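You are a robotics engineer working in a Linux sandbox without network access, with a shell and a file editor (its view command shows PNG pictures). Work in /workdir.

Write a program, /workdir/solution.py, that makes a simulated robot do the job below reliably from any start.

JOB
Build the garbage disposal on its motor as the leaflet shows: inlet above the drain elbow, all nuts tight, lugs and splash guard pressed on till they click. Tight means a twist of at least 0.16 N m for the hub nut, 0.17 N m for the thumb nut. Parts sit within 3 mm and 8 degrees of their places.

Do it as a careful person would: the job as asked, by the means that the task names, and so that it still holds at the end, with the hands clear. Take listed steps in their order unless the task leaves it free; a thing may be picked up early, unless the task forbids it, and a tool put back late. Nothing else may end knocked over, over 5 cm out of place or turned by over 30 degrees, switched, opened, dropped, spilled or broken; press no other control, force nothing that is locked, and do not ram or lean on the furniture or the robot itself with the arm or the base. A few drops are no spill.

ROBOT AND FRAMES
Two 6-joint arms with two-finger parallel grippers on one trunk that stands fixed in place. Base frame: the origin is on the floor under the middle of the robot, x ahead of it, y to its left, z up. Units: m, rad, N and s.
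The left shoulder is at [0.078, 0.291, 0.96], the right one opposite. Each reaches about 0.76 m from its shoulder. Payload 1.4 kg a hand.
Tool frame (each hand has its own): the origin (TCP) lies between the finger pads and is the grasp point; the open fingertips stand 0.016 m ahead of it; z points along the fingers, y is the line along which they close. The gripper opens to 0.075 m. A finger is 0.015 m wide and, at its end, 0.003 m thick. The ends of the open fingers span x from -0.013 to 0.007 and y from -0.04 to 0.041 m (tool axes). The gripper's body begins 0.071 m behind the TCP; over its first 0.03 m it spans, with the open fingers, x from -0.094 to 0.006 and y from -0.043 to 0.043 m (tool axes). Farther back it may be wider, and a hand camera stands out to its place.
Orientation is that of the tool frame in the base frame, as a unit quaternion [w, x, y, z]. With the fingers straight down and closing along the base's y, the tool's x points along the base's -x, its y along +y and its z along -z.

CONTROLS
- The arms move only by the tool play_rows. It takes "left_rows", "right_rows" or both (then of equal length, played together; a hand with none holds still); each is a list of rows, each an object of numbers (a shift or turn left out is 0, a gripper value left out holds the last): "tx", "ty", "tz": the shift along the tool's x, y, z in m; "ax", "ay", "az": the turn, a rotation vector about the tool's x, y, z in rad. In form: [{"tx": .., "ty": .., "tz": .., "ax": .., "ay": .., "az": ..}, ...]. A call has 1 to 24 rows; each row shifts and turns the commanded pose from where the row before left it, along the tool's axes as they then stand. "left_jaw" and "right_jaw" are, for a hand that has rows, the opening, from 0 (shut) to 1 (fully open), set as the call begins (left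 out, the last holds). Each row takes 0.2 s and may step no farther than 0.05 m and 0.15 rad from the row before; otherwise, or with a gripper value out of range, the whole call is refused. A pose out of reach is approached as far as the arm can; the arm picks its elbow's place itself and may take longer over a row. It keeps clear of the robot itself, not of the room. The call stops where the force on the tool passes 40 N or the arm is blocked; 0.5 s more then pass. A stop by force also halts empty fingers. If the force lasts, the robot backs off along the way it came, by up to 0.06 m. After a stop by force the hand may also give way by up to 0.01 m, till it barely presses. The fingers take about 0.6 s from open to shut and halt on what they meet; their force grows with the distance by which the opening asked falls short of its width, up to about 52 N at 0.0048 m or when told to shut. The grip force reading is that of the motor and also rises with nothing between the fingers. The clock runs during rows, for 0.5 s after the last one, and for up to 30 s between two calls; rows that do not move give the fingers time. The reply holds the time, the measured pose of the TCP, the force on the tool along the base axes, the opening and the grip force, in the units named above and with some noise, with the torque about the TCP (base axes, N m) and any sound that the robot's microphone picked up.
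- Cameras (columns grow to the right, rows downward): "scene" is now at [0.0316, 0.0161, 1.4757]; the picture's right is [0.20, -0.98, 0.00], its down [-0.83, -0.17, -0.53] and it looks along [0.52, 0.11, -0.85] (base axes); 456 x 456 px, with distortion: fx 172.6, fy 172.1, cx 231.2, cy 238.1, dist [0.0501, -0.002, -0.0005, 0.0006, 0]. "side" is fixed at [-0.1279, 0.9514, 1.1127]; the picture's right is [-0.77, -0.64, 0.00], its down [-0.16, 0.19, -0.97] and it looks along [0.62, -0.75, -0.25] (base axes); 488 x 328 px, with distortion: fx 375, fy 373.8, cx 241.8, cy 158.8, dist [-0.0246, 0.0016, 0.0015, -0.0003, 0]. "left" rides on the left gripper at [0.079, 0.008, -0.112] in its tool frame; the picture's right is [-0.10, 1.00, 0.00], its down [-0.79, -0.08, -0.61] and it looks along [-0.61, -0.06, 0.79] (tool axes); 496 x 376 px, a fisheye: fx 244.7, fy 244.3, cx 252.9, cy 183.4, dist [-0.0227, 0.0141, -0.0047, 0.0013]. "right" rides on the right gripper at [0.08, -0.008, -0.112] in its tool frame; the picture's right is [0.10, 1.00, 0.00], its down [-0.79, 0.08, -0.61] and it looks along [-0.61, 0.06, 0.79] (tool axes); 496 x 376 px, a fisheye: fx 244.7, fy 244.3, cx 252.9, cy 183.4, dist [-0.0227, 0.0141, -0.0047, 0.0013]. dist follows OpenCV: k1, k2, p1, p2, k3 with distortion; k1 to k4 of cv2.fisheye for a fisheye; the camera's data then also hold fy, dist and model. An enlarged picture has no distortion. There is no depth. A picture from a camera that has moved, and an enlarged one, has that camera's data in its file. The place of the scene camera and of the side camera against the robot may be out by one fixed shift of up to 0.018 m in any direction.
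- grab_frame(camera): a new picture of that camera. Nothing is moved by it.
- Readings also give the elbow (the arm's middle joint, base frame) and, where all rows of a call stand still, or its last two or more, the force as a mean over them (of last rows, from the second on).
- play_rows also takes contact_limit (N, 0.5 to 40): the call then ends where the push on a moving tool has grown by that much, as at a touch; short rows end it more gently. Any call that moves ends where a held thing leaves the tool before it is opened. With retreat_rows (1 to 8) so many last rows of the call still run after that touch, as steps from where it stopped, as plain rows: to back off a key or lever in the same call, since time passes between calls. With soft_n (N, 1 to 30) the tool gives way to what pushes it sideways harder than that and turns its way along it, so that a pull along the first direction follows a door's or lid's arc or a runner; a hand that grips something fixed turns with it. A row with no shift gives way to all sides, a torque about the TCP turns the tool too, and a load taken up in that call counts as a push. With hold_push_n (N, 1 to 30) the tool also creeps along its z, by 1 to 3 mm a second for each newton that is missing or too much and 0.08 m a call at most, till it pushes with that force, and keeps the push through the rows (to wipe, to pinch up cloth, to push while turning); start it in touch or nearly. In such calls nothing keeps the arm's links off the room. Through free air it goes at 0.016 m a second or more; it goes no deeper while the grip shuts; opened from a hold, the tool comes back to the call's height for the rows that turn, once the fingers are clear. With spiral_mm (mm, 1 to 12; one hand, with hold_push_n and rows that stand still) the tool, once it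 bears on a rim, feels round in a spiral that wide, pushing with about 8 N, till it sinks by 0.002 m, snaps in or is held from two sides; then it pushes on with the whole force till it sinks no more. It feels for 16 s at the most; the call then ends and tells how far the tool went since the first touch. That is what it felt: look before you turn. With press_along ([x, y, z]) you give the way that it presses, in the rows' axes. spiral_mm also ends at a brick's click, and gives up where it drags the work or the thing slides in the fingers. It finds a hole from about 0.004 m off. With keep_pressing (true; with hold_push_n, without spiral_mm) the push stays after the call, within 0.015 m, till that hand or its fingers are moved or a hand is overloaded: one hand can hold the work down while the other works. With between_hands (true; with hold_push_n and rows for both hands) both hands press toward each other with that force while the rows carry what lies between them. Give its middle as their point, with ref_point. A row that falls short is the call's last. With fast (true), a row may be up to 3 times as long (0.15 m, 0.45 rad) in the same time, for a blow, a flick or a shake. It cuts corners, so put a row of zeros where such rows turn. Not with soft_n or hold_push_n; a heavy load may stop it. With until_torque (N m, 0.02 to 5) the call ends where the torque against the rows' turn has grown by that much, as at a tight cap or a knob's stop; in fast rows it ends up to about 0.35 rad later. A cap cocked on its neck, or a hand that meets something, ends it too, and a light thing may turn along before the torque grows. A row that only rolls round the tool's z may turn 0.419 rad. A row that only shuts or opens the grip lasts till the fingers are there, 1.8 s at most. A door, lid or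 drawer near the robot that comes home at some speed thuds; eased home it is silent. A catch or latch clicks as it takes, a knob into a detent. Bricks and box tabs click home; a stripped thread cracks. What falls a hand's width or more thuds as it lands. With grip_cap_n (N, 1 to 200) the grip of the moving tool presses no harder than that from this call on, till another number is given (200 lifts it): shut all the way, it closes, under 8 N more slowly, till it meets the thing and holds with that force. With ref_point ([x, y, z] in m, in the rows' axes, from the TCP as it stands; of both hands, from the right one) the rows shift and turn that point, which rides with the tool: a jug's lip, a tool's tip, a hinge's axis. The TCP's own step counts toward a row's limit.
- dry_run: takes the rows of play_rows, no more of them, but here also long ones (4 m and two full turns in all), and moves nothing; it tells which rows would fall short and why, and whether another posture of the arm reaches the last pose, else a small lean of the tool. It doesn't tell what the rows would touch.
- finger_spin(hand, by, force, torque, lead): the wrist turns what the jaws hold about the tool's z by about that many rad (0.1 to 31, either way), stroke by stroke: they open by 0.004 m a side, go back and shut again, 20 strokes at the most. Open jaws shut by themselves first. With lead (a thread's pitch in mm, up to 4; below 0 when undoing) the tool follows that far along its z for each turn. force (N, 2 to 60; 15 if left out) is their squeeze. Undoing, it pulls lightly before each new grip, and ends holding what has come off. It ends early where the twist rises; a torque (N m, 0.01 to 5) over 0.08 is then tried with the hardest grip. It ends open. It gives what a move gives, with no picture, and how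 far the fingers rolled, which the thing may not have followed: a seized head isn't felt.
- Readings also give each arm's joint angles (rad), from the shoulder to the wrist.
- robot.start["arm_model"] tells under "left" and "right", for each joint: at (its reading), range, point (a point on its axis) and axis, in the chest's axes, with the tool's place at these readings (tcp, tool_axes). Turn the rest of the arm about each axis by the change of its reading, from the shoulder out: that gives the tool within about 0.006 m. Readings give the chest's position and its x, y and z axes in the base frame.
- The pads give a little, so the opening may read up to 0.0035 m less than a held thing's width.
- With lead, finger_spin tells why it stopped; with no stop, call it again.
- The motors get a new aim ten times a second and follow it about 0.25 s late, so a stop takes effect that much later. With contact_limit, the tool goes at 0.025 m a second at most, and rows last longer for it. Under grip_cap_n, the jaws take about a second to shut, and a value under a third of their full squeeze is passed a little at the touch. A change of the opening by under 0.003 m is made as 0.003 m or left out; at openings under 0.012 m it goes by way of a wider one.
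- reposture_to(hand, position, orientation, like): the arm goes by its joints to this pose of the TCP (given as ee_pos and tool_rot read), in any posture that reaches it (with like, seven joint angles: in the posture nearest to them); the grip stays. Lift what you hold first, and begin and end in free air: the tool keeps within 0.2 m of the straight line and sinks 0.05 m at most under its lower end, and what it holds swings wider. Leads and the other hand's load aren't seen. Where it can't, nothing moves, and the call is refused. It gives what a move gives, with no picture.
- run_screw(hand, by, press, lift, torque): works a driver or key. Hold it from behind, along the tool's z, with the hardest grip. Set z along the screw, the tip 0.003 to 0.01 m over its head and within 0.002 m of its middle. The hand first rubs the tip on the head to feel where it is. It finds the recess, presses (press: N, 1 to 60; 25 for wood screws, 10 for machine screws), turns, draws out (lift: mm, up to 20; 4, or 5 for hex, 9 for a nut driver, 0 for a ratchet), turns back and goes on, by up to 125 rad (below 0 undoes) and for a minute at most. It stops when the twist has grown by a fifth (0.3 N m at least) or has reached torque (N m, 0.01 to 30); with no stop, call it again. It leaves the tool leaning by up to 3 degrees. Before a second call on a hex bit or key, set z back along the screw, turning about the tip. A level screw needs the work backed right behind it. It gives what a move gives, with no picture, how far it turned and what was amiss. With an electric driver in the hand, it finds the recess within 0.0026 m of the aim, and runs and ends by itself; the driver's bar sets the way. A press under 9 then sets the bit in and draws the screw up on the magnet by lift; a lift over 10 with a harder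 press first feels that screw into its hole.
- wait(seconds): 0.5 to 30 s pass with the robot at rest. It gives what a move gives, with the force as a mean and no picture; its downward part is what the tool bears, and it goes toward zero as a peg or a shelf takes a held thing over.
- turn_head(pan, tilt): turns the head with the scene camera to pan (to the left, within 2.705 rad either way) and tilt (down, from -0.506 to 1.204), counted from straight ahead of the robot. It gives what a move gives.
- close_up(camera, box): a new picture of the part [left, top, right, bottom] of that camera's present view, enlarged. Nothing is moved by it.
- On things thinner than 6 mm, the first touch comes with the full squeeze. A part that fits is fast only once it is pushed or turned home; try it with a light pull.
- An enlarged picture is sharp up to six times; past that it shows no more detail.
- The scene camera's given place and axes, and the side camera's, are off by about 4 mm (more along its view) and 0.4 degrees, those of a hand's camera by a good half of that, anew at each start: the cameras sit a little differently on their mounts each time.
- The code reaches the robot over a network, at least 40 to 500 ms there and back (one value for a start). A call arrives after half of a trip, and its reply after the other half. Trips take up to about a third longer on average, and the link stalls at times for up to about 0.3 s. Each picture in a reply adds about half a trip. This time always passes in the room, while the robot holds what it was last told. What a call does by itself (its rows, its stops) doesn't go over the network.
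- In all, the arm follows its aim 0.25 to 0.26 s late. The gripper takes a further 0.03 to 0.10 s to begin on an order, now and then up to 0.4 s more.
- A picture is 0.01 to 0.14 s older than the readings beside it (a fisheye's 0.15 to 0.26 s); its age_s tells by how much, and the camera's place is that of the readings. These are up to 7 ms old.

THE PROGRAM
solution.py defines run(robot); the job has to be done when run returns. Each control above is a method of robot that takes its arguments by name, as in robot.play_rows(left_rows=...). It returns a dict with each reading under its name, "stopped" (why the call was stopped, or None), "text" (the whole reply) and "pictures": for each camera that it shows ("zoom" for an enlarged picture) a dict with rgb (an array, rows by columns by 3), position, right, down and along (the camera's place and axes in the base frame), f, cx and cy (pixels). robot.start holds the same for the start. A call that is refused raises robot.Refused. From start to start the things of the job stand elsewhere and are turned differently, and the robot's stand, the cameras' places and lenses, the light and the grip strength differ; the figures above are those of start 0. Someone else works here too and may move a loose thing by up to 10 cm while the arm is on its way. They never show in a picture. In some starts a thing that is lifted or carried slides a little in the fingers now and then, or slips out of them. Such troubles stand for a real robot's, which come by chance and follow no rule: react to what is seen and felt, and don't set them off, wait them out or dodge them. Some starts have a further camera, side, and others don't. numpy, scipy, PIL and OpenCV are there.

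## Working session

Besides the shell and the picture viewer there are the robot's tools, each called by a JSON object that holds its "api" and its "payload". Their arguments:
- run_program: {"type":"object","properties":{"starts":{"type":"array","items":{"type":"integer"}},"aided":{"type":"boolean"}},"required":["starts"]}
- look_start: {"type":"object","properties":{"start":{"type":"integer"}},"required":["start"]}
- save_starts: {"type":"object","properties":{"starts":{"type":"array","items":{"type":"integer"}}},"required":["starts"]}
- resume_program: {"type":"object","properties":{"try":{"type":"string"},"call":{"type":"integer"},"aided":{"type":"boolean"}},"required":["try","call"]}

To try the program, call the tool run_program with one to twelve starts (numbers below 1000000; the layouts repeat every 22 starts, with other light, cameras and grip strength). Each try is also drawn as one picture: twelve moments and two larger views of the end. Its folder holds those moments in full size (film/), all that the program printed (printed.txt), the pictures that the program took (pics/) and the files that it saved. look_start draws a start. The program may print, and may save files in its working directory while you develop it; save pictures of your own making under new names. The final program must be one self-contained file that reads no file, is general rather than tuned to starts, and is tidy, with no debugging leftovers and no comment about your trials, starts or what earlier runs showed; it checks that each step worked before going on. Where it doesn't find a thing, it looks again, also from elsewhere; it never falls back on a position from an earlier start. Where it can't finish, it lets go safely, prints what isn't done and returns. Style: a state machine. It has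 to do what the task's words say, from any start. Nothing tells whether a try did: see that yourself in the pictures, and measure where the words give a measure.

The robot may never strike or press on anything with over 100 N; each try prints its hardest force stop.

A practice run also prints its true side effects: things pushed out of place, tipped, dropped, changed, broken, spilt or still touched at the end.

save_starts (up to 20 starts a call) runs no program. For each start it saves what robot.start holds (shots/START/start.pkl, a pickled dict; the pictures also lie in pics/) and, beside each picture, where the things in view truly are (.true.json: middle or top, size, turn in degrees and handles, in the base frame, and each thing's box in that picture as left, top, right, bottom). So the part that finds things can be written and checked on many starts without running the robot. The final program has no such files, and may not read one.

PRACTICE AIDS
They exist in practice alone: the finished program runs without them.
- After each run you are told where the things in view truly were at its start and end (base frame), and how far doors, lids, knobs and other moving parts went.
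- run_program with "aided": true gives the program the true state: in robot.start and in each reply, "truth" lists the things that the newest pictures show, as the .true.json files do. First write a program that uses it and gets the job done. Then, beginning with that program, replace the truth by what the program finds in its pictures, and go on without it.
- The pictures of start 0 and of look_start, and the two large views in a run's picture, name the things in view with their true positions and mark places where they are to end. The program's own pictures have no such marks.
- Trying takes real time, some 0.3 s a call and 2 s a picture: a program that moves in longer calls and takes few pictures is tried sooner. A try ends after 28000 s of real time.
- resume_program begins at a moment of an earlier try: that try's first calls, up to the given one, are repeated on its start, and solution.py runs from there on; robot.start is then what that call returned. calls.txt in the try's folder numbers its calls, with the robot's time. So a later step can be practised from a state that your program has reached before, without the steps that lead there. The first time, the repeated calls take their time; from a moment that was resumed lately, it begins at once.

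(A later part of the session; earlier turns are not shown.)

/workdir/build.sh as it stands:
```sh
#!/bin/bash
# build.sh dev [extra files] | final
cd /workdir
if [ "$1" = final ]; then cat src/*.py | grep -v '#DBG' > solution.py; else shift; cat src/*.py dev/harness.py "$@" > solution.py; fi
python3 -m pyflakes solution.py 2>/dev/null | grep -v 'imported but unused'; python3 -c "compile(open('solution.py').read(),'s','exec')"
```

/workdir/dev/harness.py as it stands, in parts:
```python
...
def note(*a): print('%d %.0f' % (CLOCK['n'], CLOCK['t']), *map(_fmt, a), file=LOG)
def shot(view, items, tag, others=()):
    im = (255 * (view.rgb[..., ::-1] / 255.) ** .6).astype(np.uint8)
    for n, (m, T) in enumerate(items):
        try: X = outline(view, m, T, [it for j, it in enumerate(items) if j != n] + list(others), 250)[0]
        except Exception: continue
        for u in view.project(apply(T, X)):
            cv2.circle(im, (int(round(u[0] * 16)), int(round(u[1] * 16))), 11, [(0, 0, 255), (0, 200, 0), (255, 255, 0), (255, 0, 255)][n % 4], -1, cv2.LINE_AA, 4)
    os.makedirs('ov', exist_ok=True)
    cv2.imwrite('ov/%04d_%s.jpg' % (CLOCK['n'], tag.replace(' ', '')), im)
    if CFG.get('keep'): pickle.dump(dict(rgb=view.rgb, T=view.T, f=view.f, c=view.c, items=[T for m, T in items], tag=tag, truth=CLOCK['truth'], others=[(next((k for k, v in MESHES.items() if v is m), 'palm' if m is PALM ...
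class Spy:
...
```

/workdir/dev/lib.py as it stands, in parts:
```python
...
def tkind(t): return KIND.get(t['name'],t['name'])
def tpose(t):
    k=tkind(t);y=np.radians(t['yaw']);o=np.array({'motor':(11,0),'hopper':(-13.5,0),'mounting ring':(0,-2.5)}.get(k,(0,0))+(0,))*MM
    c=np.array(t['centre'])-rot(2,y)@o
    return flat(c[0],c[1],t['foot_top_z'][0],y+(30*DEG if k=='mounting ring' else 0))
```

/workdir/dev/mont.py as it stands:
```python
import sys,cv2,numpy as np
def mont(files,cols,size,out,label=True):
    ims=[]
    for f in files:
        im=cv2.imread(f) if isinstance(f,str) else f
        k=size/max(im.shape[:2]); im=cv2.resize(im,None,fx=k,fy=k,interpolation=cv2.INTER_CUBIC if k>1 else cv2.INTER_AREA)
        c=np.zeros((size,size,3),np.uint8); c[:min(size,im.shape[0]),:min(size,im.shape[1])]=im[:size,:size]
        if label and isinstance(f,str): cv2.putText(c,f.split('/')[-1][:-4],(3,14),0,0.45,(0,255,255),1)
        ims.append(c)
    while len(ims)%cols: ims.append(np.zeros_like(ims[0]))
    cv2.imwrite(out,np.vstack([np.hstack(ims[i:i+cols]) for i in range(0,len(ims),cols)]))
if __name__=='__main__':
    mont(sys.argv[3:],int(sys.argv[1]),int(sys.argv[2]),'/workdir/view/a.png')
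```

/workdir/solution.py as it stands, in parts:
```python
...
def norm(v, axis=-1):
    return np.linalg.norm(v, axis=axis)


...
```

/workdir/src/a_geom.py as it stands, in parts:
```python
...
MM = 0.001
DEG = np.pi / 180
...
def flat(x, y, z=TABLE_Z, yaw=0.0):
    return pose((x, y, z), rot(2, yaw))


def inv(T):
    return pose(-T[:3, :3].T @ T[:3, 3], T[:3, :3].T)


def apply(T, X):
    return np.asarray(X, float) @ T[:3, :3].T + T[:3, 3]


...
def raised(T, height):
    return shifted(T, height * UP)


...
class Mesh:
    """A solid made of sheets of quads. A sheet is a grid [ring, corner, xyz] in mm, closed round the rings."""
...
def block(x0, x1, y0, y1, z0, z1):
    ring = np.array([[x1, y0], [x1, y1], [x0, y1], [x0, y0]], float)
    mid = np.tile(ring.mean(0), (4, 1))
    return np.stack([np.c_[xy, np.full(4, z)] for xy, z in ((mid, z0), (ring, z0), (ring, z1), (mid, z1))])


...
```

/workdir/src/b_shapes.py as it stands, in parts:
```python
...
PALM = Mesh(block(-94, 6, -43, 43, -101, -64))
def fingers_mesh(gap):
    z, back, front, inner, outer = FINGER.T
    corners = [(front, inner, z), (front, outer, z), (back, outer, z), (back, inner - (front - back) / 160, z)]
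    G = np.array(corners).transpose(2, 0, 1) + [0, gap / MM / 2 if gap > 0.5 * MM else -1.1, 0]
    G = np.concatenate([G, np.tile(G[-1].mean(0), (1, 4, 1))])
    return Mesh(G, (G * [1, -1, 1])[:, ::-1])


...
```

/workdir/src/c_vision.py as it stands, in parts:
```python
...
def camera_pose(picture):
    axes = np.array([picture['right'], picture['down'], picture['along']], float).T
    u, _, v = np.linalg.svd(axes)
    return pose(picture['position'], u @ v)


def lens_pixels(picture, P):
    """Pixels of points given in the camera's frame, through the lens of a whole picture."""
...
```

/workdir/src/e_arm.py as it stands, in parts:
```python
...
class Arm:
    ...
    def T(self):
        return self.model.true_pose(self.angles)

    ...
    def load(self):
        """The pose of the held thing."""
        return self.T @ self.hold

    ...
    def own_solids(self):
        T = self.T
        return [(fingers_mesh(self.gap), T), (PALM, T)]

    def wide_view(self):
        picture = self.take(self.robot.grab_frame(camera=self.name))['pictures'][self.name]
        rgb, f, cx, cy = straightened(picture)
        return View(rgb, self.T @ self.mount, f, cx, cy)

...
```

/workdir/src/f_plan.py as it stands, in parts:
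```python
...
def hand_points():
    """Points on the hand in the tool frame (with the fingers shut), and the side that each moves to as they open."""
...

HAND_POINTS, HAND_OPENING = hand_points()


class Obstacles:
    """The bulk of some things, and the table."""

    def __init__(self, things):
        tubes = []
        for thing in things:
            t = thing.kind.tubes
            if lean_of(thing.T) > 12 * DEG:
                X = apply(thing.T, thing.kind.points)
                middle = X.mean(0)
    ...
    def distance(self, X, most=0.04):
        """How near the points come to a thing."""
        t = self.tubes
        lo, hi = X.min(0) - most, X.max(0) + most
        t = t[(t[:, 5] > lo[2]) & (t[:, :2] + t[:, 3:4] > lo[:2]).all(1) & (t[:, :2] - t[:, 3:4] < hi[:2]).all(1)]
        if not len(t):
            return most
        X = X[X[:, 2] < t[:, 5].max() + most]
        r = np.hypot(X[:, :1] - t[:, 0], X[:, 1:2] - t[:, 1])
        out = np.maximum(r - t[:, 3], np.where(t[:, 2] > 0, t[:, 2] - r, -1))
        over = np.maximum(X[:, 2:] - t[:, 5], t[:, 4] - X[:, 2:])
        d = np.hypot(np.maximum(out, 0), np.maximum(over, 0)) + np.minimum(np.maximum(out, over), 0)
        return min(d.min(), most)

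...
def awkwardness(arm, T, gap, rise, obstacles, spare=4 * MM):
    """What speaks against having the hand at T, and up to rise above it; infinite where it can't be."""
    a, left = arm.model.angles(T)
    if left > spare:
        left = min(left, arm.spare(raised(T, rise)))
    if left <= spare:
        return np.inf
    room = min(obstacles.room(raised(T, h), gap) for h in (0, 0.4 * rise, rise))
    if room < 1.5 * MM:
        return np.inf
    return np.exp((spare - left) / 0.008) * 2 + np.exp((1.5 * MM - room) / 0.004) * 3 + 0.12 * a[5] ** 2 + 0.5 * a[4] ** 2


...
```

```bash
cd /workdir; sed -i "s/picture = self.take(self.robot.grab_frame(camera=self.name))\['pictures'\]/picture = self.robot.grab_frame(camera=self.name)['pictures']/" src/e_arm.py; ./build.sh dev dev/x1.py
cat > dev/fake.py <<'E'
# dry run of solution.py against a crude kinematic stand-in, to catch slips of the pen
import runpy,pickle,json,os,sys,numpy as np
os.makedirs('/tmp/fk',exist_ok=True);os.chdir('/tmp/fk')
G=runpy.run_path('/workdir/solution.py');G=G['run'].__globals__
s=int(sys.argv[1]);st=pickle.load(open(f'/workdir/shots/{s}/start.pkl','rb'));st['truth']=json.load(open(f'/workdir/shots/{s}/pics/000_scene.true.json'))['things']
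Rot=G['Rotation']
class R:
    class Refused(Exception): pass
    def __init__(s):
        s.start=st;s.r=dict(st);s.r['stopped']=None
    def play_rows(s,**k):
        for h in('left','right'):
            if h+'_rows' not in k: continue
            w,x,y,z=s.r[h+'_tool_rot'];M=Rot.from_quat([x,y,z,w]).as_matrix();p=np.array(s.r[h+'_ee_pos'])
            assert 1<=len(k[h+'_rows'])<=24
            for row in k[h+'_rows']:
                t=np.array([row.get(c,0) for c in('tx','ty','tz')]);a=np.array([row.get(c,0) for c in('ax','ay','az')])
                assert np.linalg.norm(t)<=.05*(3 if k.get('fast') else 1) and (np.linalg.norm(a)<=.15*(3 if k.get('fast') else 1) or abs(a[2])<=.419),row
                p=p+M@t;M=M@Rot.from_rotvec(a).as_matrix();s.r['t']+=.2
            q=Rot.from_matrix(M).as_quat();s.r[h+'_tool_rot']=[q[3],*q[:3]];s.r[h+'_ee_pos']=list(p)
            if h+'_jaw' in k: s.r[h+'_finger_gap']=k[h+'_jaw']*.075 or G.get('FAKE_W',0)
        s.r['t']+=.7;return dict(s.r)
    def wait(s,**k): return dict(s.r)
    turn_head=finger_spin=wait
    def grab_frame(s,camera): return dict(text='',pictures={camera:st['pictures'][camera]})
    def close_up(s,camera,box): return dict(text='',pictures={'zoom':st['pictures'][camera]})
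G['locate']=lambda v,m,T,cov,*a,**k:G['Fit'](T,G['spread'](.3,.1),.8,300)
G['refine']=lambda v,m,T,*a,**k:G['Fit'](T,G['spread'](.3,.1),.8,300)
G['shot']=lambda *a,**k:None
_p=G['Bench'].pick
def pick(b,arm,thing,grip,*a,**k): G['FAKE_W']=grip.width-.001;return _p(b,arm,thing,grip,*a,**k)
G['Bench'].pick=pick
G['run'](R())
E
time python3 dev/fake.py 14; cat /tmp/fk/log.txt | grep -v -e self -e sink | head -30
```

```text
1 0 fingers left 0.8 [0.0 -0.0 0.0 | 0.0 -0.0 -0.0]
3 0 fingers right 0.8 [0.0 -0.0 -0.0 | -0.0 -0.0 0.0]
5 2 travel left 6 (403.9 193.6 980.0 y34 l174.3) [0.0 0.0 -0.0 | -0.0 0.0 -0.0]
7 6 travel left 13 (452.0 379.5 1000.0 y-46 l168.5) [0.0 0.0 0.0 | 0.0 0.0 0.0]
9 9 travel left 12 (200.3 396.0 1000.0 y0 l180.0) [-0.0 0.0 0.0 | 0.0 0.0 -0.0]
10 11 travel right 6 (403.9 -193.6 980.0 y-34 l174.3) [0.0 -0.0 -0.0 | -0.0 0.0 0.0]
12 14 travel right 13 (452.0 -379.5 1000.0 y46 l168.5) [-0.0 0.0 0.0 | -0.0 0.0 -0.0]
14 18 travel right 12 (200.3 -396.0 1000.0 y0 l180.0) [0.0 -0.0 0.0 | 0.0 0.0 0.0]
14 18 == CHECKPOINT boot real 0 cpu 1
14 18 plan seal left 10 3.18 (array([-0.03,  0.5 , -0.01, -0.66,  0.01,  0.07]), np.float64(0.10781691935458043))
15 20 travel left 8 (236.7 342.3 787.0 y18 l170.0) [0.0 -0.0 0.0 | 0.0 -0.0 -0.0]
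17 20 sight seal 0.8 300 [0.0 0.0 0.0 | 0.0 0.0 0.0]
19 22 at grasp [0.0 0.0 0.0 | -0.0 -0.0 -0.0]
20 24 gap 0.027 0.1 [0.0 0.0 0.0 | 0.0 0.0 0.0]
22 29 travel left 12 (449.2 286.9 936.5 y2 l170.0) [0.0 -0.0 0.0 | 0.0 0.0 0.0]
23 29 hold seal 0.8 300 [0.0 0.0 0.0 | 0.0 0.0 0.0] sd [-0.4 0.3 -0.2 | -0.1 0.1 -0.1]
24 29 assembly 0.8 300 [0.0 0.0 0.0 | 0.0 0.0 0.0]
24 29 miss [0.0 -0.0 -12.0 | 0.0 0.0 0.0]
25 29    left [0.0 -0.0 0.0 | 0.0 -0.0 0.0]
26 29 assembly 0.8 300 [0.0 0.0 0.0 | 0.0 0.0 0.0]
26 29 miss [0.0 -0.0 0.0 | 0.0 -0.0 -0.0]
26 29 == CHECKPOINT lined seal real 1 cpu 1
32 37 left -3
33 37 assembly 0.8 300 [0.0 0.0 0.0 | 0.0 0.0 0.0]
33 37 truth [([0.239, 0.343, 0.745], [0.74, 0.75], -27.0, 0)] [([0.452, 0.276, 0.823], [0.74, 0.905], -88.0, 0)]
36 39 assembly 0.8 300 [0.0 0.0 0.0 | 0.0 0.0 0.0]
36 39 RESULT seal 0.8 [0.0 0.0 3.0 | 0.0 0.0 0.0] [([0.239, 0.343, 0.745], [0.74, 0.75], -27.0, 0)]
36 39 == CHECKPOINT done seal real 1 cpu 1
36 39 plan turntable left 10 1.62 (array([-0.03,  0.49, -0.05, -0.61,  0.01,  0.07]), np.float64(0.10192970769368659))
37 42 travel left 12 (452.9 77.6 793.0 y-37 l170.0) [0.0 0.0 -0.0 | -0.0 -0.0 0.0]
real	0m1.492s
user	0m1.570s
sys	0m0.090s
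```

{"api": "run_program", "payload": {"starts": [14], "aided": true}}

```text
start 14: the program crashed; ended at 27 s after 17 calls; force stops 0; side effects: none; picture: runs/014_start14/film.png
truly, at the start (base frame, m): disposal motor middle [0.452, 0.276, 0.823], turned -88.0 degrees; shaft seal middle [0.239, 0.343, 0.745], turned -27.0 degrees; turntable middle [0.455, 0.076, 0.748], turned -97.0 degrees; grind ring middle [0.312, 0.535, 0.756], turned -94.0 degrees; chamber gasket middle [0.349, 0.762, 0.744], turned -73.0 degrees; disposal hopper middle [0.553, 0.527, 0.782], turned 163.0 degrees; mounting ring middle [0.507, -0.136, 0.748], turned 95.0 degrees; disposal stopper middle [0.337, 0.05, 0.755], turned 94.0 degrees; swivel lug middle [0.288, 0.332, 0.745], turned -147.0 degrees; swivel lug middle [0.3, 0.211, 0.745], turned 30.0 degrees; hub nut middle [0.238, 0.024, 0.746], turned -63.0 degrees; thumb nut middle [0.318, 0.255, 0.754], turned -156.0 degrees; thumb nut middle [0.579, 0.229, 0.754], turned 178.0 degrees; thumb nut middle [0.309, 0.136, 0.754], turned -74.0 degrees; splash guard middle [0.35, -0.105, 0.75], turned -84.0 degrees
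truly, at the end (base frame, m): disposal motor middle [0.452, 0.276, 0.823], turned -88.0 degrees; shaft seal middle [0.239, 0.343, 0.745], turned -27.0 degrees; turntable middle [0.455, 0.076, 0.748], turned -97.0 degrees; grind ring middle [0.312, 0.535, 0.756], turned -94.0 degrees; chamber gasket middle [0.349, 0.762, 0.744], turned -73.0 degrees; disposal hopper middle [0.553, 0.527, 0.782], turned 163.0 degrees; mounting ring middle [0.507, -0.136, 0.748], turned 95.0 degrees; disposal stopper middle [0.337, 0.05, 0.755], turned 94.0 degrees; swivel lug middle [0.288, 0.332, 0.745], turned -147.0 degrees; swivel lug middle [0.3, 0.211, 0.745], turned 30.0 degrees; hub nut middle [0.238, 0.024, 0.746], turned -63.0 degrees; thumb nut middle [0.318, 0.255, 0.754], turned -156.0 degrees; thumb nut middle [0.579, 0.229, 0.754], turned 178.0 degrees; thumb nut middle [0.309, 0.136, 0.754], turned -74.0 degrees; splash guard middle [0.35, -0.105, 0.75], turned -84.0 degrees
Traceback (most recent call last):
  File "solution.py", line 1332, in run
    finish(b,*fit_part(b,b.named('seal')[0],Seat('seal','motor',(0,0,127),(35,25)),b.motor,20.))
              ~~~~~~~~^^^^^^^^^^^^^^^^^^^^^^^^^^^^^^^^^^^^^^^^^^^^^^^^^^^^^^^^^^^^^^^^^^^^^^^^^
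  File "solution.py", line 1312, in fit_part
    b.pick(arm,thing,tr.grip,force)
    ~~~~~~^^^^^^^^^^^^^^^^^^^^^^^^^
  File "solution.py", line 1157, in pick
    seen = self.sight(arm, thing)
  File "solution.py", line 1134, in sight
    raise Setback('the %s is not where it was' % thing.name)
<run_path>.Setback: the seal is not where it was
```

```bash
cd /workdir; cat $(ls -d runs/* | tail -1)/log.txt
```

```text
1 0 fingers left 0.747 [-0.4 -0.0 -0.7 | 0.2 -0.1 0.1]
2 0 self left 0.723 484 [-0.3 -1.2 0.6 | -1.8 -2.7 -2.5]
3 0 fingers right 0.783 [5.0 1.1 -1.1 | -0.1 -0.1 0.0]
4 0 self right 0.702 413 [2.6 0.4 3.4 | 1.4 -0.1 -0.8]
5 5 travel left 6 (403.9 193.6 980.0 y34 l174.3) [2.9 -0.3 -0.6 | 0.2 -0.3 -0.1]
6 5 self left 0.743 364 [-0.3 3.5 -0.7 | 0.1 0.7 -0.3]
7 9 travel left 12 (452.0 379.5 1000.0 y-46 l168.5) [-1.6 0.3 -0.7 | -0.3 0.4 -0.2]
8 9 self left 0.724 425 [-0.3 -0.8 1.4 | 0.2 -0.3 -0.2]
9 13 travel left 12 (200.3 396.0 1000.0 y0 l180.0) [-2.9 -1.2 0.4 | 0.4 0.1 0.8]
10 15 travel right 6 (403.9 -193.6 980.0 y-34 l174.3) [-0.5 -1.0 2.0 | -0.2 -0.5 -0.1]
12 19 travel right 13 (452.0 -379.5 1000.0 y46 l168.5) [1.1 1.1 -4.1 | 0.4 0.7 0.5]
13 19 self right 0.613 430 [-4.7 -0.4 1.8 | 0.2 -0.8 0.1]
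14 23 travel right 12 (200.3 -396.0 1000.0 y0 l180.0) [-1.6 1.3 -0.3 | -0.4 -0.3 -0.8]
14 23 == CHECKPOINT boot real 43 cpu 3
14 23 plan seal left 10 3.19 (array([-0.05,  0.54, -0.06, -0.6 , -0.  , -0.13]), np.float64(0.09970815008357847))
15 26 travel left 8 (236.6 342.9 787.0 y3 l170.0) [0.8 -2.9 -1.5 | -0.5 0.2 -1.0]
16 26 self left 0.629 225 [-2.3 -2.9 0.9 | -0.2 0.1 0.2]
17 26 sight seal 0.0834 742 [6.0 -0.4 8.1 | -0.0 -0.3 -0.5]
```

```bash
cd /workdir; d=$(ls -d runs/* | tail -1); ls $d/pics | tail -3; python3 dev/mont.py 2 500 $d/pics/*16*left.png $d/ov/0017*.jpg
```

```text
019_left.png
020_zoom.json
020_zoom.png[ WARN:0@0.008] global loadsave.cpp:275 findDecoder imread_('runs/014_start14/pics/*16*left.png'): can't open/read file: check file path/integrity
Traceback (most recent call last):
  File "/workdir/dev/mont.py", line 13, in <module>
    mont(sys.argv[3:],int(sys.argv[1]),int(sys.argv[2]),'/workdir/view/a.png')
    ~~~~^^^^^^^^^^^^^^^^^^^^^^^^^^^^^^^^^^^^^^^^^^^^^^^^^^^^^^^^^^^^^^^^^^^^^^
  File "/workdir/dev/mont.py", line 6, in mont
    k=size/max(im.shape[:2]); im=cv2.resize(im,None,fx=k,fy=k,interpolation=cv2.INTER_CUBIC if k>1 else cv2.INTER_AREA)
               ^^^^^^^^
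AttributeError: 'NoneType' object has no attribute 'shape'
```

View /workdir/view/a.png

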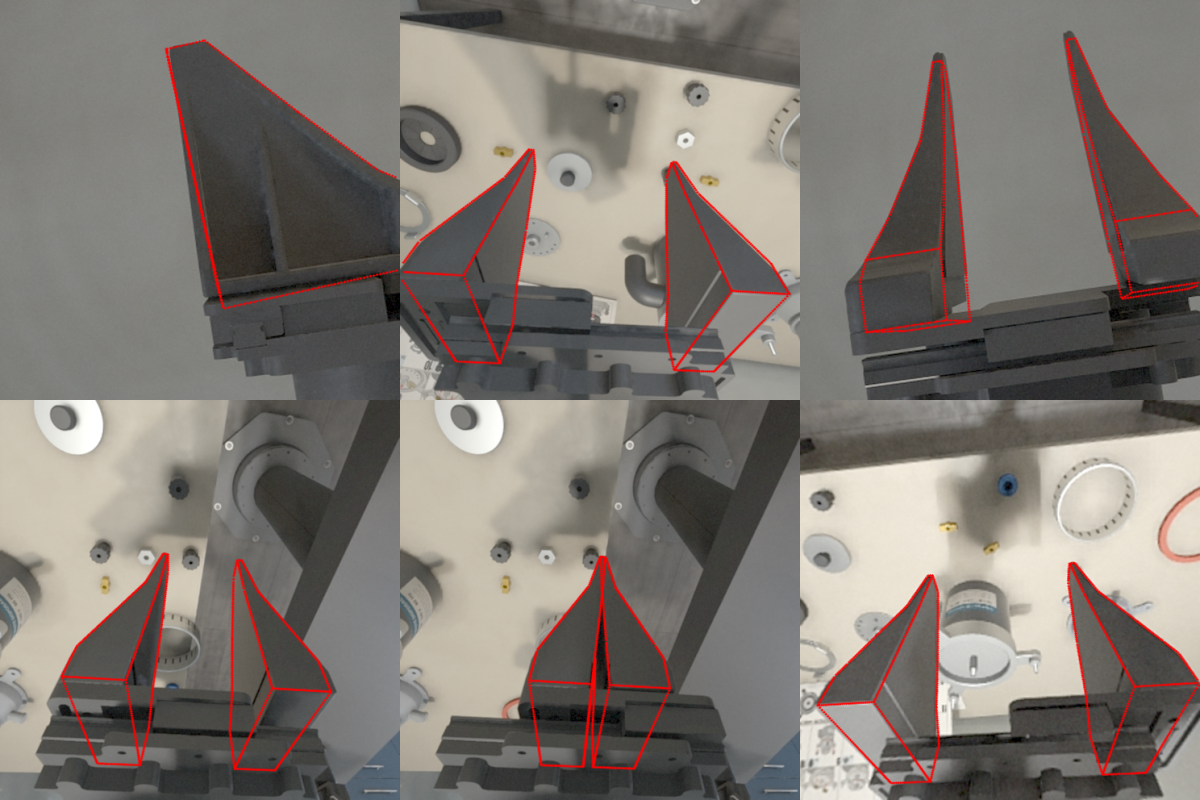

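```bash
cd /workdir; d=$(ls -d runs/* | tail -1); python3 dev/mont.py 2 450 $d/pics/019_left.png $d/ov/0017*.jpg
```

```text
(no output)
```

View /workdir/view/a.png

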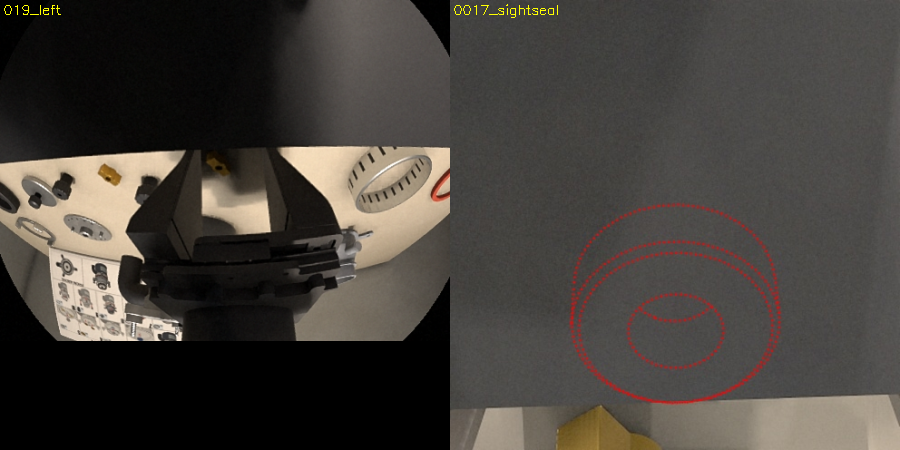

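```bash
cd /workdir; ls shots/14/pics; python3 dev/mont.py 2 700 shots/14/pics/000_scene.png shots/14/pics/000_side.png; python3 - <<'E'
import cv2,numpy as np
a=cv2.imread('/workdir/view/a.png');cv2.imwrite('/workdir/view/a.png',(255*(a/255.)**.55).astype(np.uint8))
E
```

```text
000_left.json
000_left.png
000_left.true.json
000_right.json
000_right.png
000_right.true.json
000_scene.json
000_scene.png
000_scene.true.json
000_side.json
000_side.png
000_side.true.json
```

View /workdir/view/a.png

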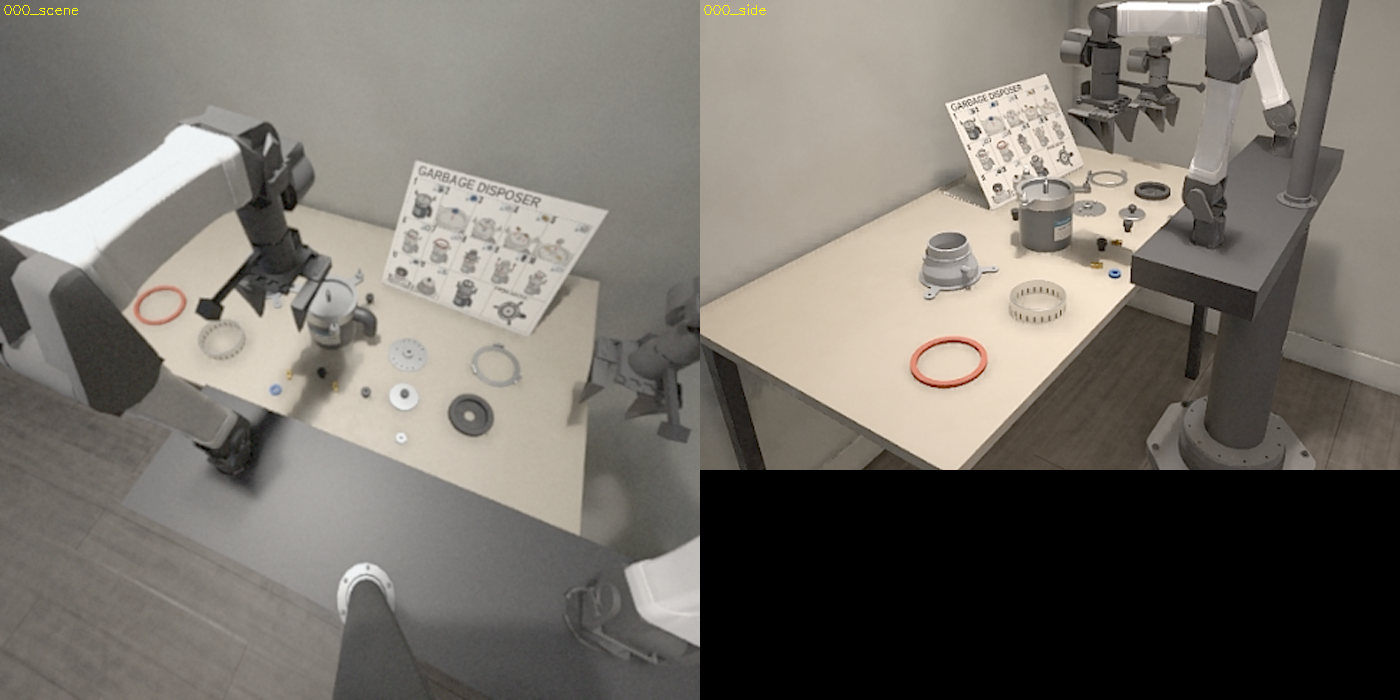

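```bash
cd /workdir/dev; python3 - <<'E'
from lib import *
from scipy.optimize import least_squares
st=pickle.load(open('/workdir/shots/14/start.pkl','rb'));sc,sd=st['pictures']['scene'],st['pictures']['side']
def pr(p,X): return lens_pixels(p,apply(inv(camera_pose(p)),X))
for a,b in (((202,386),(432,258)),((124,503),(554,293))):
    r=least_squares(lambda X:np.r_[pr(sc,X)-np.array(a)*456/700,pr(sd,X)-np.array(b)*488/700],[.1,.4,.9]);X=r.x;print(X*1e3,r.fun)
    if a[0]==202:
        r=least_squares(lambda z:pr(sd,np.r_[X[:2],z])-np.array((432,283))*488/700,[.8]);print(r.x*1e3)
        r=least_squares(lambda y:pr(sd,np.r_[y,X[2]])-np.array((558,136))*488/700,[.1,-.4]);print(r.x*1e3)
# leaflet versus parts
for s in range(22):
    th=json.load(open(f'/workdir/shots/{s}/pics/000_scene.true.json'))['things'];lf=[t for t in th if 'leaflet' in t['name']]
    if not lf: print(s,'no leaflet');continue
    lf=lf[0];T=flat(*lf['centre'][:2],.74,lf['yaw']*DEG);h=np.array(lf['size'][:2])/2
    d=[]
    for t in th[:15]:
        P=apply(inv(T),t['centre'])[:2];d.append((norm(np.maximum(abs(P)-h,0))*1e3,max(t['size'][:2])*500,tkind(t)))
    print(s,lf['centre'][:2],lf['yaw'],apply(inv(T),tpose(th[0])[:3,3])[:2],[(round(a),k) for a,b,k in sorted(d,key=lambda x:x[0]-x[1])[:2]])
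print(lf['size'])
E
```

```text
[160.52 426.06 859.69] [ 0.09 -0.54  0.43  0.22]
[803.54]
[ 165.13 -450.6 ]
[-73.75 417.2  856.16] [ 0.03 -0.18  0.2   0.03]
0 no leaflet
1 no leaflet
2 no leaflet
3 no leaflet
4 no leaflet
5 no leaflet
6 no leaflet
7 no leaflet
8 no leaflet
9 no leaflet
10 no leaflet
11 no leaflet
12 no leaflet
13 no leaflet
14 no leaflet
15 no leaflet
16 no leaflet
17 no leaflet
18 no leaflet
19 no leaflet
20 no leaflet
21 [0.523, -0.618] -134.0 [-0.22 -0.26] [(92, 'mounting ring'), (91, 'turntable')]
[0.42, 0.193, 0.265]
```

```bash
cd /workdir; python3 - <<'E'
s=open('src/f_plan.py').read()
s=s.replace('''    """The bulk of some things, and the table."""''','''    """The bulk of some things, the table and the robot's platform."""''')
s=s.replace('''        """How near the points come to a thing."""
        t = self.tubes
''','''        """How near the points come to a thing or the platform."""
        t = self.tubes
        if X[:, 0].min() < PLATFORM[1, 0] + most:
            most = min(most, norm(np.maximum(np.maximum(PLATFORM[0] - X, X - PLATFORM[1]), 0)).min())
''')
s=s.replace('''        X = X[X[:, 2] < t[:, 5].max() + most]''','''        X = X[X[:, 2] <= t[:, 5].max() + most]''')
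s=s.replace('''HAND_POINTS, HAND_OPENING = hand_points()
''','''HAND_POINTS, HAND_OPENING = hand_points()
LINE_OF_SIGHT = np.linspace((0.079, 0, -0.112), (0.02, 0, 0), 12)
PLATFORM = np.array([[-0.08, -0.44, 0.80], [0.166, 0.44, 0.86]])
PLATFORM_SOLID = (Mesh(block(*(PLATFORM.T.ravel() / MM))), np.eye(4))
''')
s=s.replace('''    return np.exp((spare - left) / 0.008) * 2 + np.exp((1.5 * MM - room) / 0.004) * 3 + 0.12 * a[5] ** 2 + 0.5 * a[4] ** 2''','''    view = obstacles.distance(apply(raised(T, rise / 2), LINE_OF_SIGHT))
    return (2 * np.exp((spare - left) / 0.008) + 3 * np.exp((1.5 * MM - room) / 0.004)
            + 4 * np.clip(1 - view / 0.016, 0, 1) + 0.12 * a[5] ** 2 + 0.5 * a[4] ** 2)''')
open('src/f_plan.py','w').write(s)
s=open('src/e_arm.py').read()
s=s.replace("return [(fingers_mesh(self.gap), T), (PALM, T)]","return [(fingers_mesh(self.gap), T), (PALM, T), PLATFORM_SOLID]")
open('src/e_arm.py','w').write(s)
s=open('dev/harness.py').read()
s=s.replace("'palm' if m is PALM else float(2 * m.ends[:, :, 1][m.ends[:, :, 1] > -.002].min())","'palm' if m is PALM else 'platform' if m is PLATFORM_SOLID[0] else float(2 * (m.ends[0, 0, 1] - .0039))")
open('dev/harness.py','w').write(s)
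E
./build.sh dev dev/x1.py;  python3 dev/fake.py 14; grep plan /tmp/fk/log.txt; cat > lg.sh <<'E'
#!/bin/bash
cd /workdir; d=${D:-$(ls -d runs/* | tail -1)}; grep -v -e ' self ' -e ' travel ' -e ' fingers ' $d/log.txt
E
chmod +x lg.sh
```

```text
14 18 plan seal left 10 3.33 (array([-0.03,  0.5 , -0.01, -0.66,  0.01,  0.07]), np.float64(0.10781691935458043))
36 40 plan turntable left 10 1.62 (array([-0.03,  0.49, -0.05, -0.61,  0.01,  0.07]), np.float64(0.10192970769368648))
```

{"api": "run_program", "payload": {"starts": [14], "aided": true}}

```text
start 14: the program crashed; ended at 36 s after 24 calls; force stops 0; side effects: none; picture: runs/015_start14/film.png
truly, at the start (base frame, m): disposal motor middle [0.452, 0.276, 0.823], turned -88.0 degrees; shaft seal middle [0.239, 0.343, 0.745], turned -27.0 degrees; turntable middle [0.455, 0.076, 0.748], turned -97.0 degrees; grind ring middle [0.312, 0.535, 0.756], turned -94.0 degrees; chamber gasket middle [0.349, 0.762, 0.744], turned -73.0 degrees; disposal hopper middle [0.553, 0.527, 0.782], turned 163.0 degrees; mounting ring middle [0.507, -0.136, 0.748], turned 95.0 degrees; disposal stopper middle [0.337, 0.05, 0.755], turned 94.0 degrees; swivel lug middle [0.288, 0.332, 0.745], turned -147.0 degrees; swivel lug middle [0.3, 0.211, 0.745], turned 30.0 degrees; hub nut middle [0.238, 0.024, 0.746], turned -63.0 degrees; thumb nut middle [0.318, 0.255, 0.754], turned -156.0 degrees; thumb nut middle [0.579, 0.229, 0.754], turned 178.0 degrees; thumb nut middle [0.309, 0.136, 0.754], turned -74.0 degrees; splash guard middle [0.35, -0.105, 0.75], turned -84.0 degrees
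truly, at the end (base frame, m): disposal motor middle [0.452, 0.276, 0.823], turned -88.0 degrees; shaft seal middle [0.237, 0.343, 0.745], turned -30.0 degrees; turntable middle [0.455, 0.076, 0.748], turned -97.0 degrees; grind ring middle [0.312, 0.535, 0.756], turned -94.0 degrees; chamber gasket middle [0.349, 0.762, 0.744], turned -73.0 degrees; disposal hopper middle [0.553, 0.527, 0.782], turned 163.0 degrees; mounting ring middle [0.507, -0.136, 0.748], turned 95.0 degrees; disposal stopper middle [0.337, 0.05, 0.755], turned 94.0 degrees; swivel lug middle [0.288, 0.332, 0.745], turned -147.0 degrees; swivel lug middle [0.3, 0.211, 0.745], turned 30.0 degrees; hub nut middle [0.238, 0.024, 0.746], turned -63.0 degrees; thumb nut middle [0.318, 0.255, 0.754], turned -156.0 degrees; thumb nut middle [0.579, 0.229, 0.754], turned 178.0 degrees; thumb nut middle [0.309, 0.136, 0.754], turned -74.0 degrees; splash guard middle [0.35, -0.105, 0.75], turned -84.0 degrees
Traceback (most recent call last):
  File "solution.py", line 1339, in run
    finish(b,*fit_part(b,b.named('seal')[0],Seat('seal','motor',(0,0,127),(35,25)),b.motor,20.))
              ~~~~~~~~^^^^^^^^^^^^^^^^^^^^^^^^^^^^^^^^^^^^^^^^^^^^^^^^^^^^^^^^^^^^^^^^^^^^^^^^^
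  File "solution.py", line 1319, in fit_part
    b.pick(arm,thing,tr.grip,force)
    ~~~~~~^^^^^^^^^^^^^^^^^^^^^^^^^
  File "solution.py", line 1175, in pick
    raise Setback('the fingers missed the %s' % thing.name)
<run_path>.Setback: the fingers missed the seal
```

```bash
/workdir/lg.sh
```

```text
14 23 == CHECKPOINT boot real 39 cpu 3
14 23 plan seal left 10 3.36 (array([-0.05,  0.54, -0.07, -0.6 , -0.  , -0.13]), np.float64(0.0990662270773755))
17 26 sight seal 0.674 745 [-0.4 1.0 0.1 | -0.0 0.0 0.6]
21 31 at grasp [1.2 -0.6 0.6 | 0.1 -0.3 0.3]
22 34 gap 0.0215 15.4 [-0.1 0.2 -1.0 | 0.1 -0.1 0.2]
```

```bash
cd /workdir; cat > dev/tail.py <<'E'
_run = run
def run(robot):
    try: _run(robot)
    except Exception: note('CRASH', ''.join(traceback.format_exc().splitlines(True)[-7:]))
E
sed -i 's#dev/harness.py "$@" >#dev/harness.py "$@" dev/tail.py >#' build.sh
sed -i 's/b.motor,20.))/b.motor,5.))/' dev/x1.py; echo '{"keep":1,"resume":["015_start14",14]}' > dev/cfg.json; ./build.sh dev dev/x1.py; head -16 runs/015_start14/calls.txt | cut -c1-100 | tail -4
```

```text
13 19.1 s grab_frame
14 23.0 s play_rows
15 25.7 s play_rows
16 25.9 s grab_frame
```

{"api": "resume_program", "payload": {"try": "015_start14", "call": 14, "aided": true}}

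```text
start 14: the program ran to its end; ended at 96 s after 66 calls; force stops 0; side effects: none; picture: runs/016_start14/film.png
truly, at the start (base frame, m): disposal motor middle [0.452, 0.276, 0.823], turned -88.0 degrees; shaft seal middle [0.239, 0.343, 0.745], turned -27.0 degrees; turntable middle [0.455, 0.076, 0.748], turned -97.0 degrees; grind ring middle [0.312, 0.535, 0.756], turned -94.0 degrees; chamber gasket middle [0.349, 0.762, 0.744], turned -73.0 degrees; disposal hopper middle [0.553, 0.527, 0.782], turned 163.0 degrees; mounting ring middle [0.507, -0.136, 0.748], turned 95.0 degrees; disposal stopper middle [0.337, 0.05, 0.755], turned 94.0 degrees; swivel lug middle [0.288, 0.332, 0.745], turned -147.0 degrees; swivel lug middle [0.3, 0.211, 0.745], turned 30.0 degrees; hub nut middle [0.238, 0.024, 0.746], turned -63.0 degrees; thumb nut middle [0.318, 0.255, 0.754], turned -156.0 degrees; thumb nut middle [0.579, 0.229, 0.754], turned 178.0 degrees; thumb nut middle [0.309, 0.136, 0.754], turned -74.0 degrees; splash guard middle [0.35, -0.105, 0.75], turned -84.0 degrees
truly, at the end (base frame, m): disposal motor middle [0.452, 0.276, 0.823], turned -88.0 degrees; shaft seal middle [0.42, 0.287, 0.871], turned -65.0 degrees; turntable middle [0.452, 0.287, 0.882], turned -73.0 degrees; grind ring middle [0.312, 0.535, 0.756], turned -94.0 degrees; chamber gasket middle [0.349, 0.762, 0.744], turned -73.0 degrees; disposal hopper middle [0.553, 0.527, 0.782], turned 163.0 degrees; mounting ring middle [0.507, -0.136, 0.748], turned 95.0 degrees; disposal stopper middle [0.337, 0.05, 0.755], turned 94.0 degrees; swivel lug middle [0.288, 0.332, 0.745], turned -147.0 degrees; swivel lug middle [0.3, 0.211, 0.745], turned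 30.0 degrees; hub nut middle [0.238, 0.024, 0.746], turned -63.0 degrees; thumb nut middle [0.318, 0.255, 0.754], turned -156.0 degrees; thumb nut middle [0.579, 0.229, 0.754], turned 178.0 degrees; thumb nut middle [0.309, 0.136, 0.754], turned -74.0 degrees; splash guard middle [0.35, -0.105, 0.75], turned -84.0 degrees; disposal leaflet middle [0.734, 0.005, 0.873], turned -95.0 degrees
```

```bash
/workdir/lg.sh
```

```text
14 23 plan seal left 10 3.36 (array([-0.05,  0.54, -0.07, -0.6 , -0.  , -0.13]), np.float64(0.0990662270773755))
17 26 sight seal 0.682 747 [-0.7 0.7 0.3 | 0.2 0.1 0.0]
22 32 at grasp [-0.6 -0.7 0.7 | -0.0 0.3 0.0]
23 34 gap 0.0248 5.7 [-1.2 -0.8 -0.9 | -0.0 0.4 -0.3]
26 41 hold seal 0.454 607 [-4.8 -0.1 4.2 | -0.6 -2.1 0.8] sd [-0.1 0.1 -0.1 | -0.2 0.1 -0.7]
27 41 assembly 0.777 453 [0.9 -1.3 0.7 | -0.1 -0.4 0.4]
27 41 miss [-6.2 -3.6 -13.2 | -0.6 2.3 -0.0]
30 45    left [0.6 0.4 1.0 | -0.1 -0.2 0.3]
31 45 assembly 0.773 448 [0.7 -0.8 1.1 | 0.1 -0.2 0.5]
31 45 miss [0.4 0.9 1.4 | 0.0 -0.1 0.0]
34 48    left [-0.4 0.1 -0.4 | 0.1 0.4 -0.1]
35 48 assembly 0.779 448 [0.9 -0.1 1.5 | 0.0 -0.4 0.7]
35 48 miss [-0.1 0.8 -0.1 | 0.0 0.2 0.0]
38 51    left [-0.6 -0.8 -0.4 | 0.2 0.0 -0.1]
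39 51 assembly 0.776 453 [0.9 0.8 0.6 | -0.1 -0.3 0.7]
39 51 miss [-0.7 0.2 -1.3 | 0.2 0.0 0.0]
42 55    left [-0.8 -1.3 -1.3 | 0.1 0.2 -0.4]
43 55 assembly 0.775 445 [0.7 0.7 0.8 | 0.0 -0.2 0.7]
43 55 miss [-1.0 -1.5 -1.1 | 0.1 0.3 0.0]
46 58    left [1.1 0.6 3.2 | -0.0 -0.2 0.2]
46 58 == CHECKPOINT lined seal real 115 cpu 3
47 60   sink 31.9 26.8 (451.4 286.9 899.6 y-118 l0.4) [4.0, 0.7, 3.2]
47 60 left 31.9
48 60 assembly 0.773 408 [0.7 -1.0 0.9 | 0.1 -0.2 0.4]
48 60 truth [([0.447, 0.289, 0.907], [0.902, 0.913], -118.0, 2)] [([0.452, 0.276, 0.823], [0.74, 0.905], -88.0, 0)]
51 62 assembly 0.766 469 [0.6 -0.5 0.7 | 0.1 -0.3 0.4]
51 62 RESULT seal 0.305 [-1.9 -0.5 -3.4 | -3.9 -7.0 0.4] [([0.42, 0.287, 0.871], [0.866, 0.876], -65.0, 180)]
51 62 == CHECKPOINT done seal real 126 cpu 3
51 62 plan turntable left 10 0.676 (array([-0.05,  0.53, -0.1 , -0.55, -0.  , -0.13]), np.float64(0.09431733494605782))
54 66 sight turntable 0.839 579 [0.1 0.1 1.8 | -0.1 -0.3 0.5]
59 72 at grasp [0.1 -0.5 0.7 | -0.0 -0.0 -0.3]
60 74 gap 0.0254 52.9 [-0.1 0.3 -0.9 | -0.2 -0.2 -0.0]
63 79 hold turntable 0.83 535 [-0.1 0.0 -0.8 | 0.1 0.1 -0.1] sd [-0.1 0.0 -0.1 | -0.1 0.1 -0.1]
64 79 assembly 0.796 330 [0.6 0.4 1.0 | 0.1 -0.4 0.5]
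64 79 miss [-1.0 0.4 -14.6 | 0.4 -0.5 0.0]
67 82    left [-0.5 -0.3 -0.4 | -0.3 0.1 0.0]
68 82 assembly 0.784 340 [0.5 -0.3 1.0 | 0.1 -0.3 0.4]
68 82 miss [-0.7 -1.0 -0.4 | -0.3 0.3 -0.0]
71 86    left [-0.3 0.4 0.1 | -0.1 0.2 0.0]
72 86 assembly 0.767 339 [0.7 -1.1 0.7 | 0.1 -0.4 0.4]
72 86 miss [0.0 -0.4 -0.2 | -0.1 0.1 -0.0]
72 86 == CHECKPOINT lined turntable real 179 cpu 5
73 88   sink 21.8 20.2 (452.3 286.1 899.5 y-73 l0.5) [-0.6, 0.5, 0.2]
74 89   sink 15.5 12.2 (452.7 285.4 893.3 y-73 l0.8) [1.3, -0.4, -0.6]
75 91   sink 8.81 4.16 (451.8 286.1 886.5 y-73 l0.7) [-0.1, -0.4, -1.0]
76 92   sink 1.34 -3 (452.0 286.2 879.1 y-73 l0.8) [0.0, -0.3, -0.3]
76 92 left 1.34
77 92 assembly 0.752 359 [0.6 -0.6 0.3 | -0.0 -0.2 0.4]
77 92 truth [([0.452, 0.286, 0.886], [0.877, 0.895], -73.0, 1)] [([0.452, 0.276, 0.823], [0.74, 0.905], -88.0, 0)]
80 95 assembly 0.763 421 [0.5 -0.6 0.4 | -0.0 -0.2 0.3]
80 95 RESULT turntable 0.783 [-1.0 0.2 -1.2 | -0.0 4.6 0.1] [([0.452, 0.287, 0.882], [0.87, 0.895], -73.0, 4)]
80 95 == CHECKPOINT done turntable real 202 cpu 6
```

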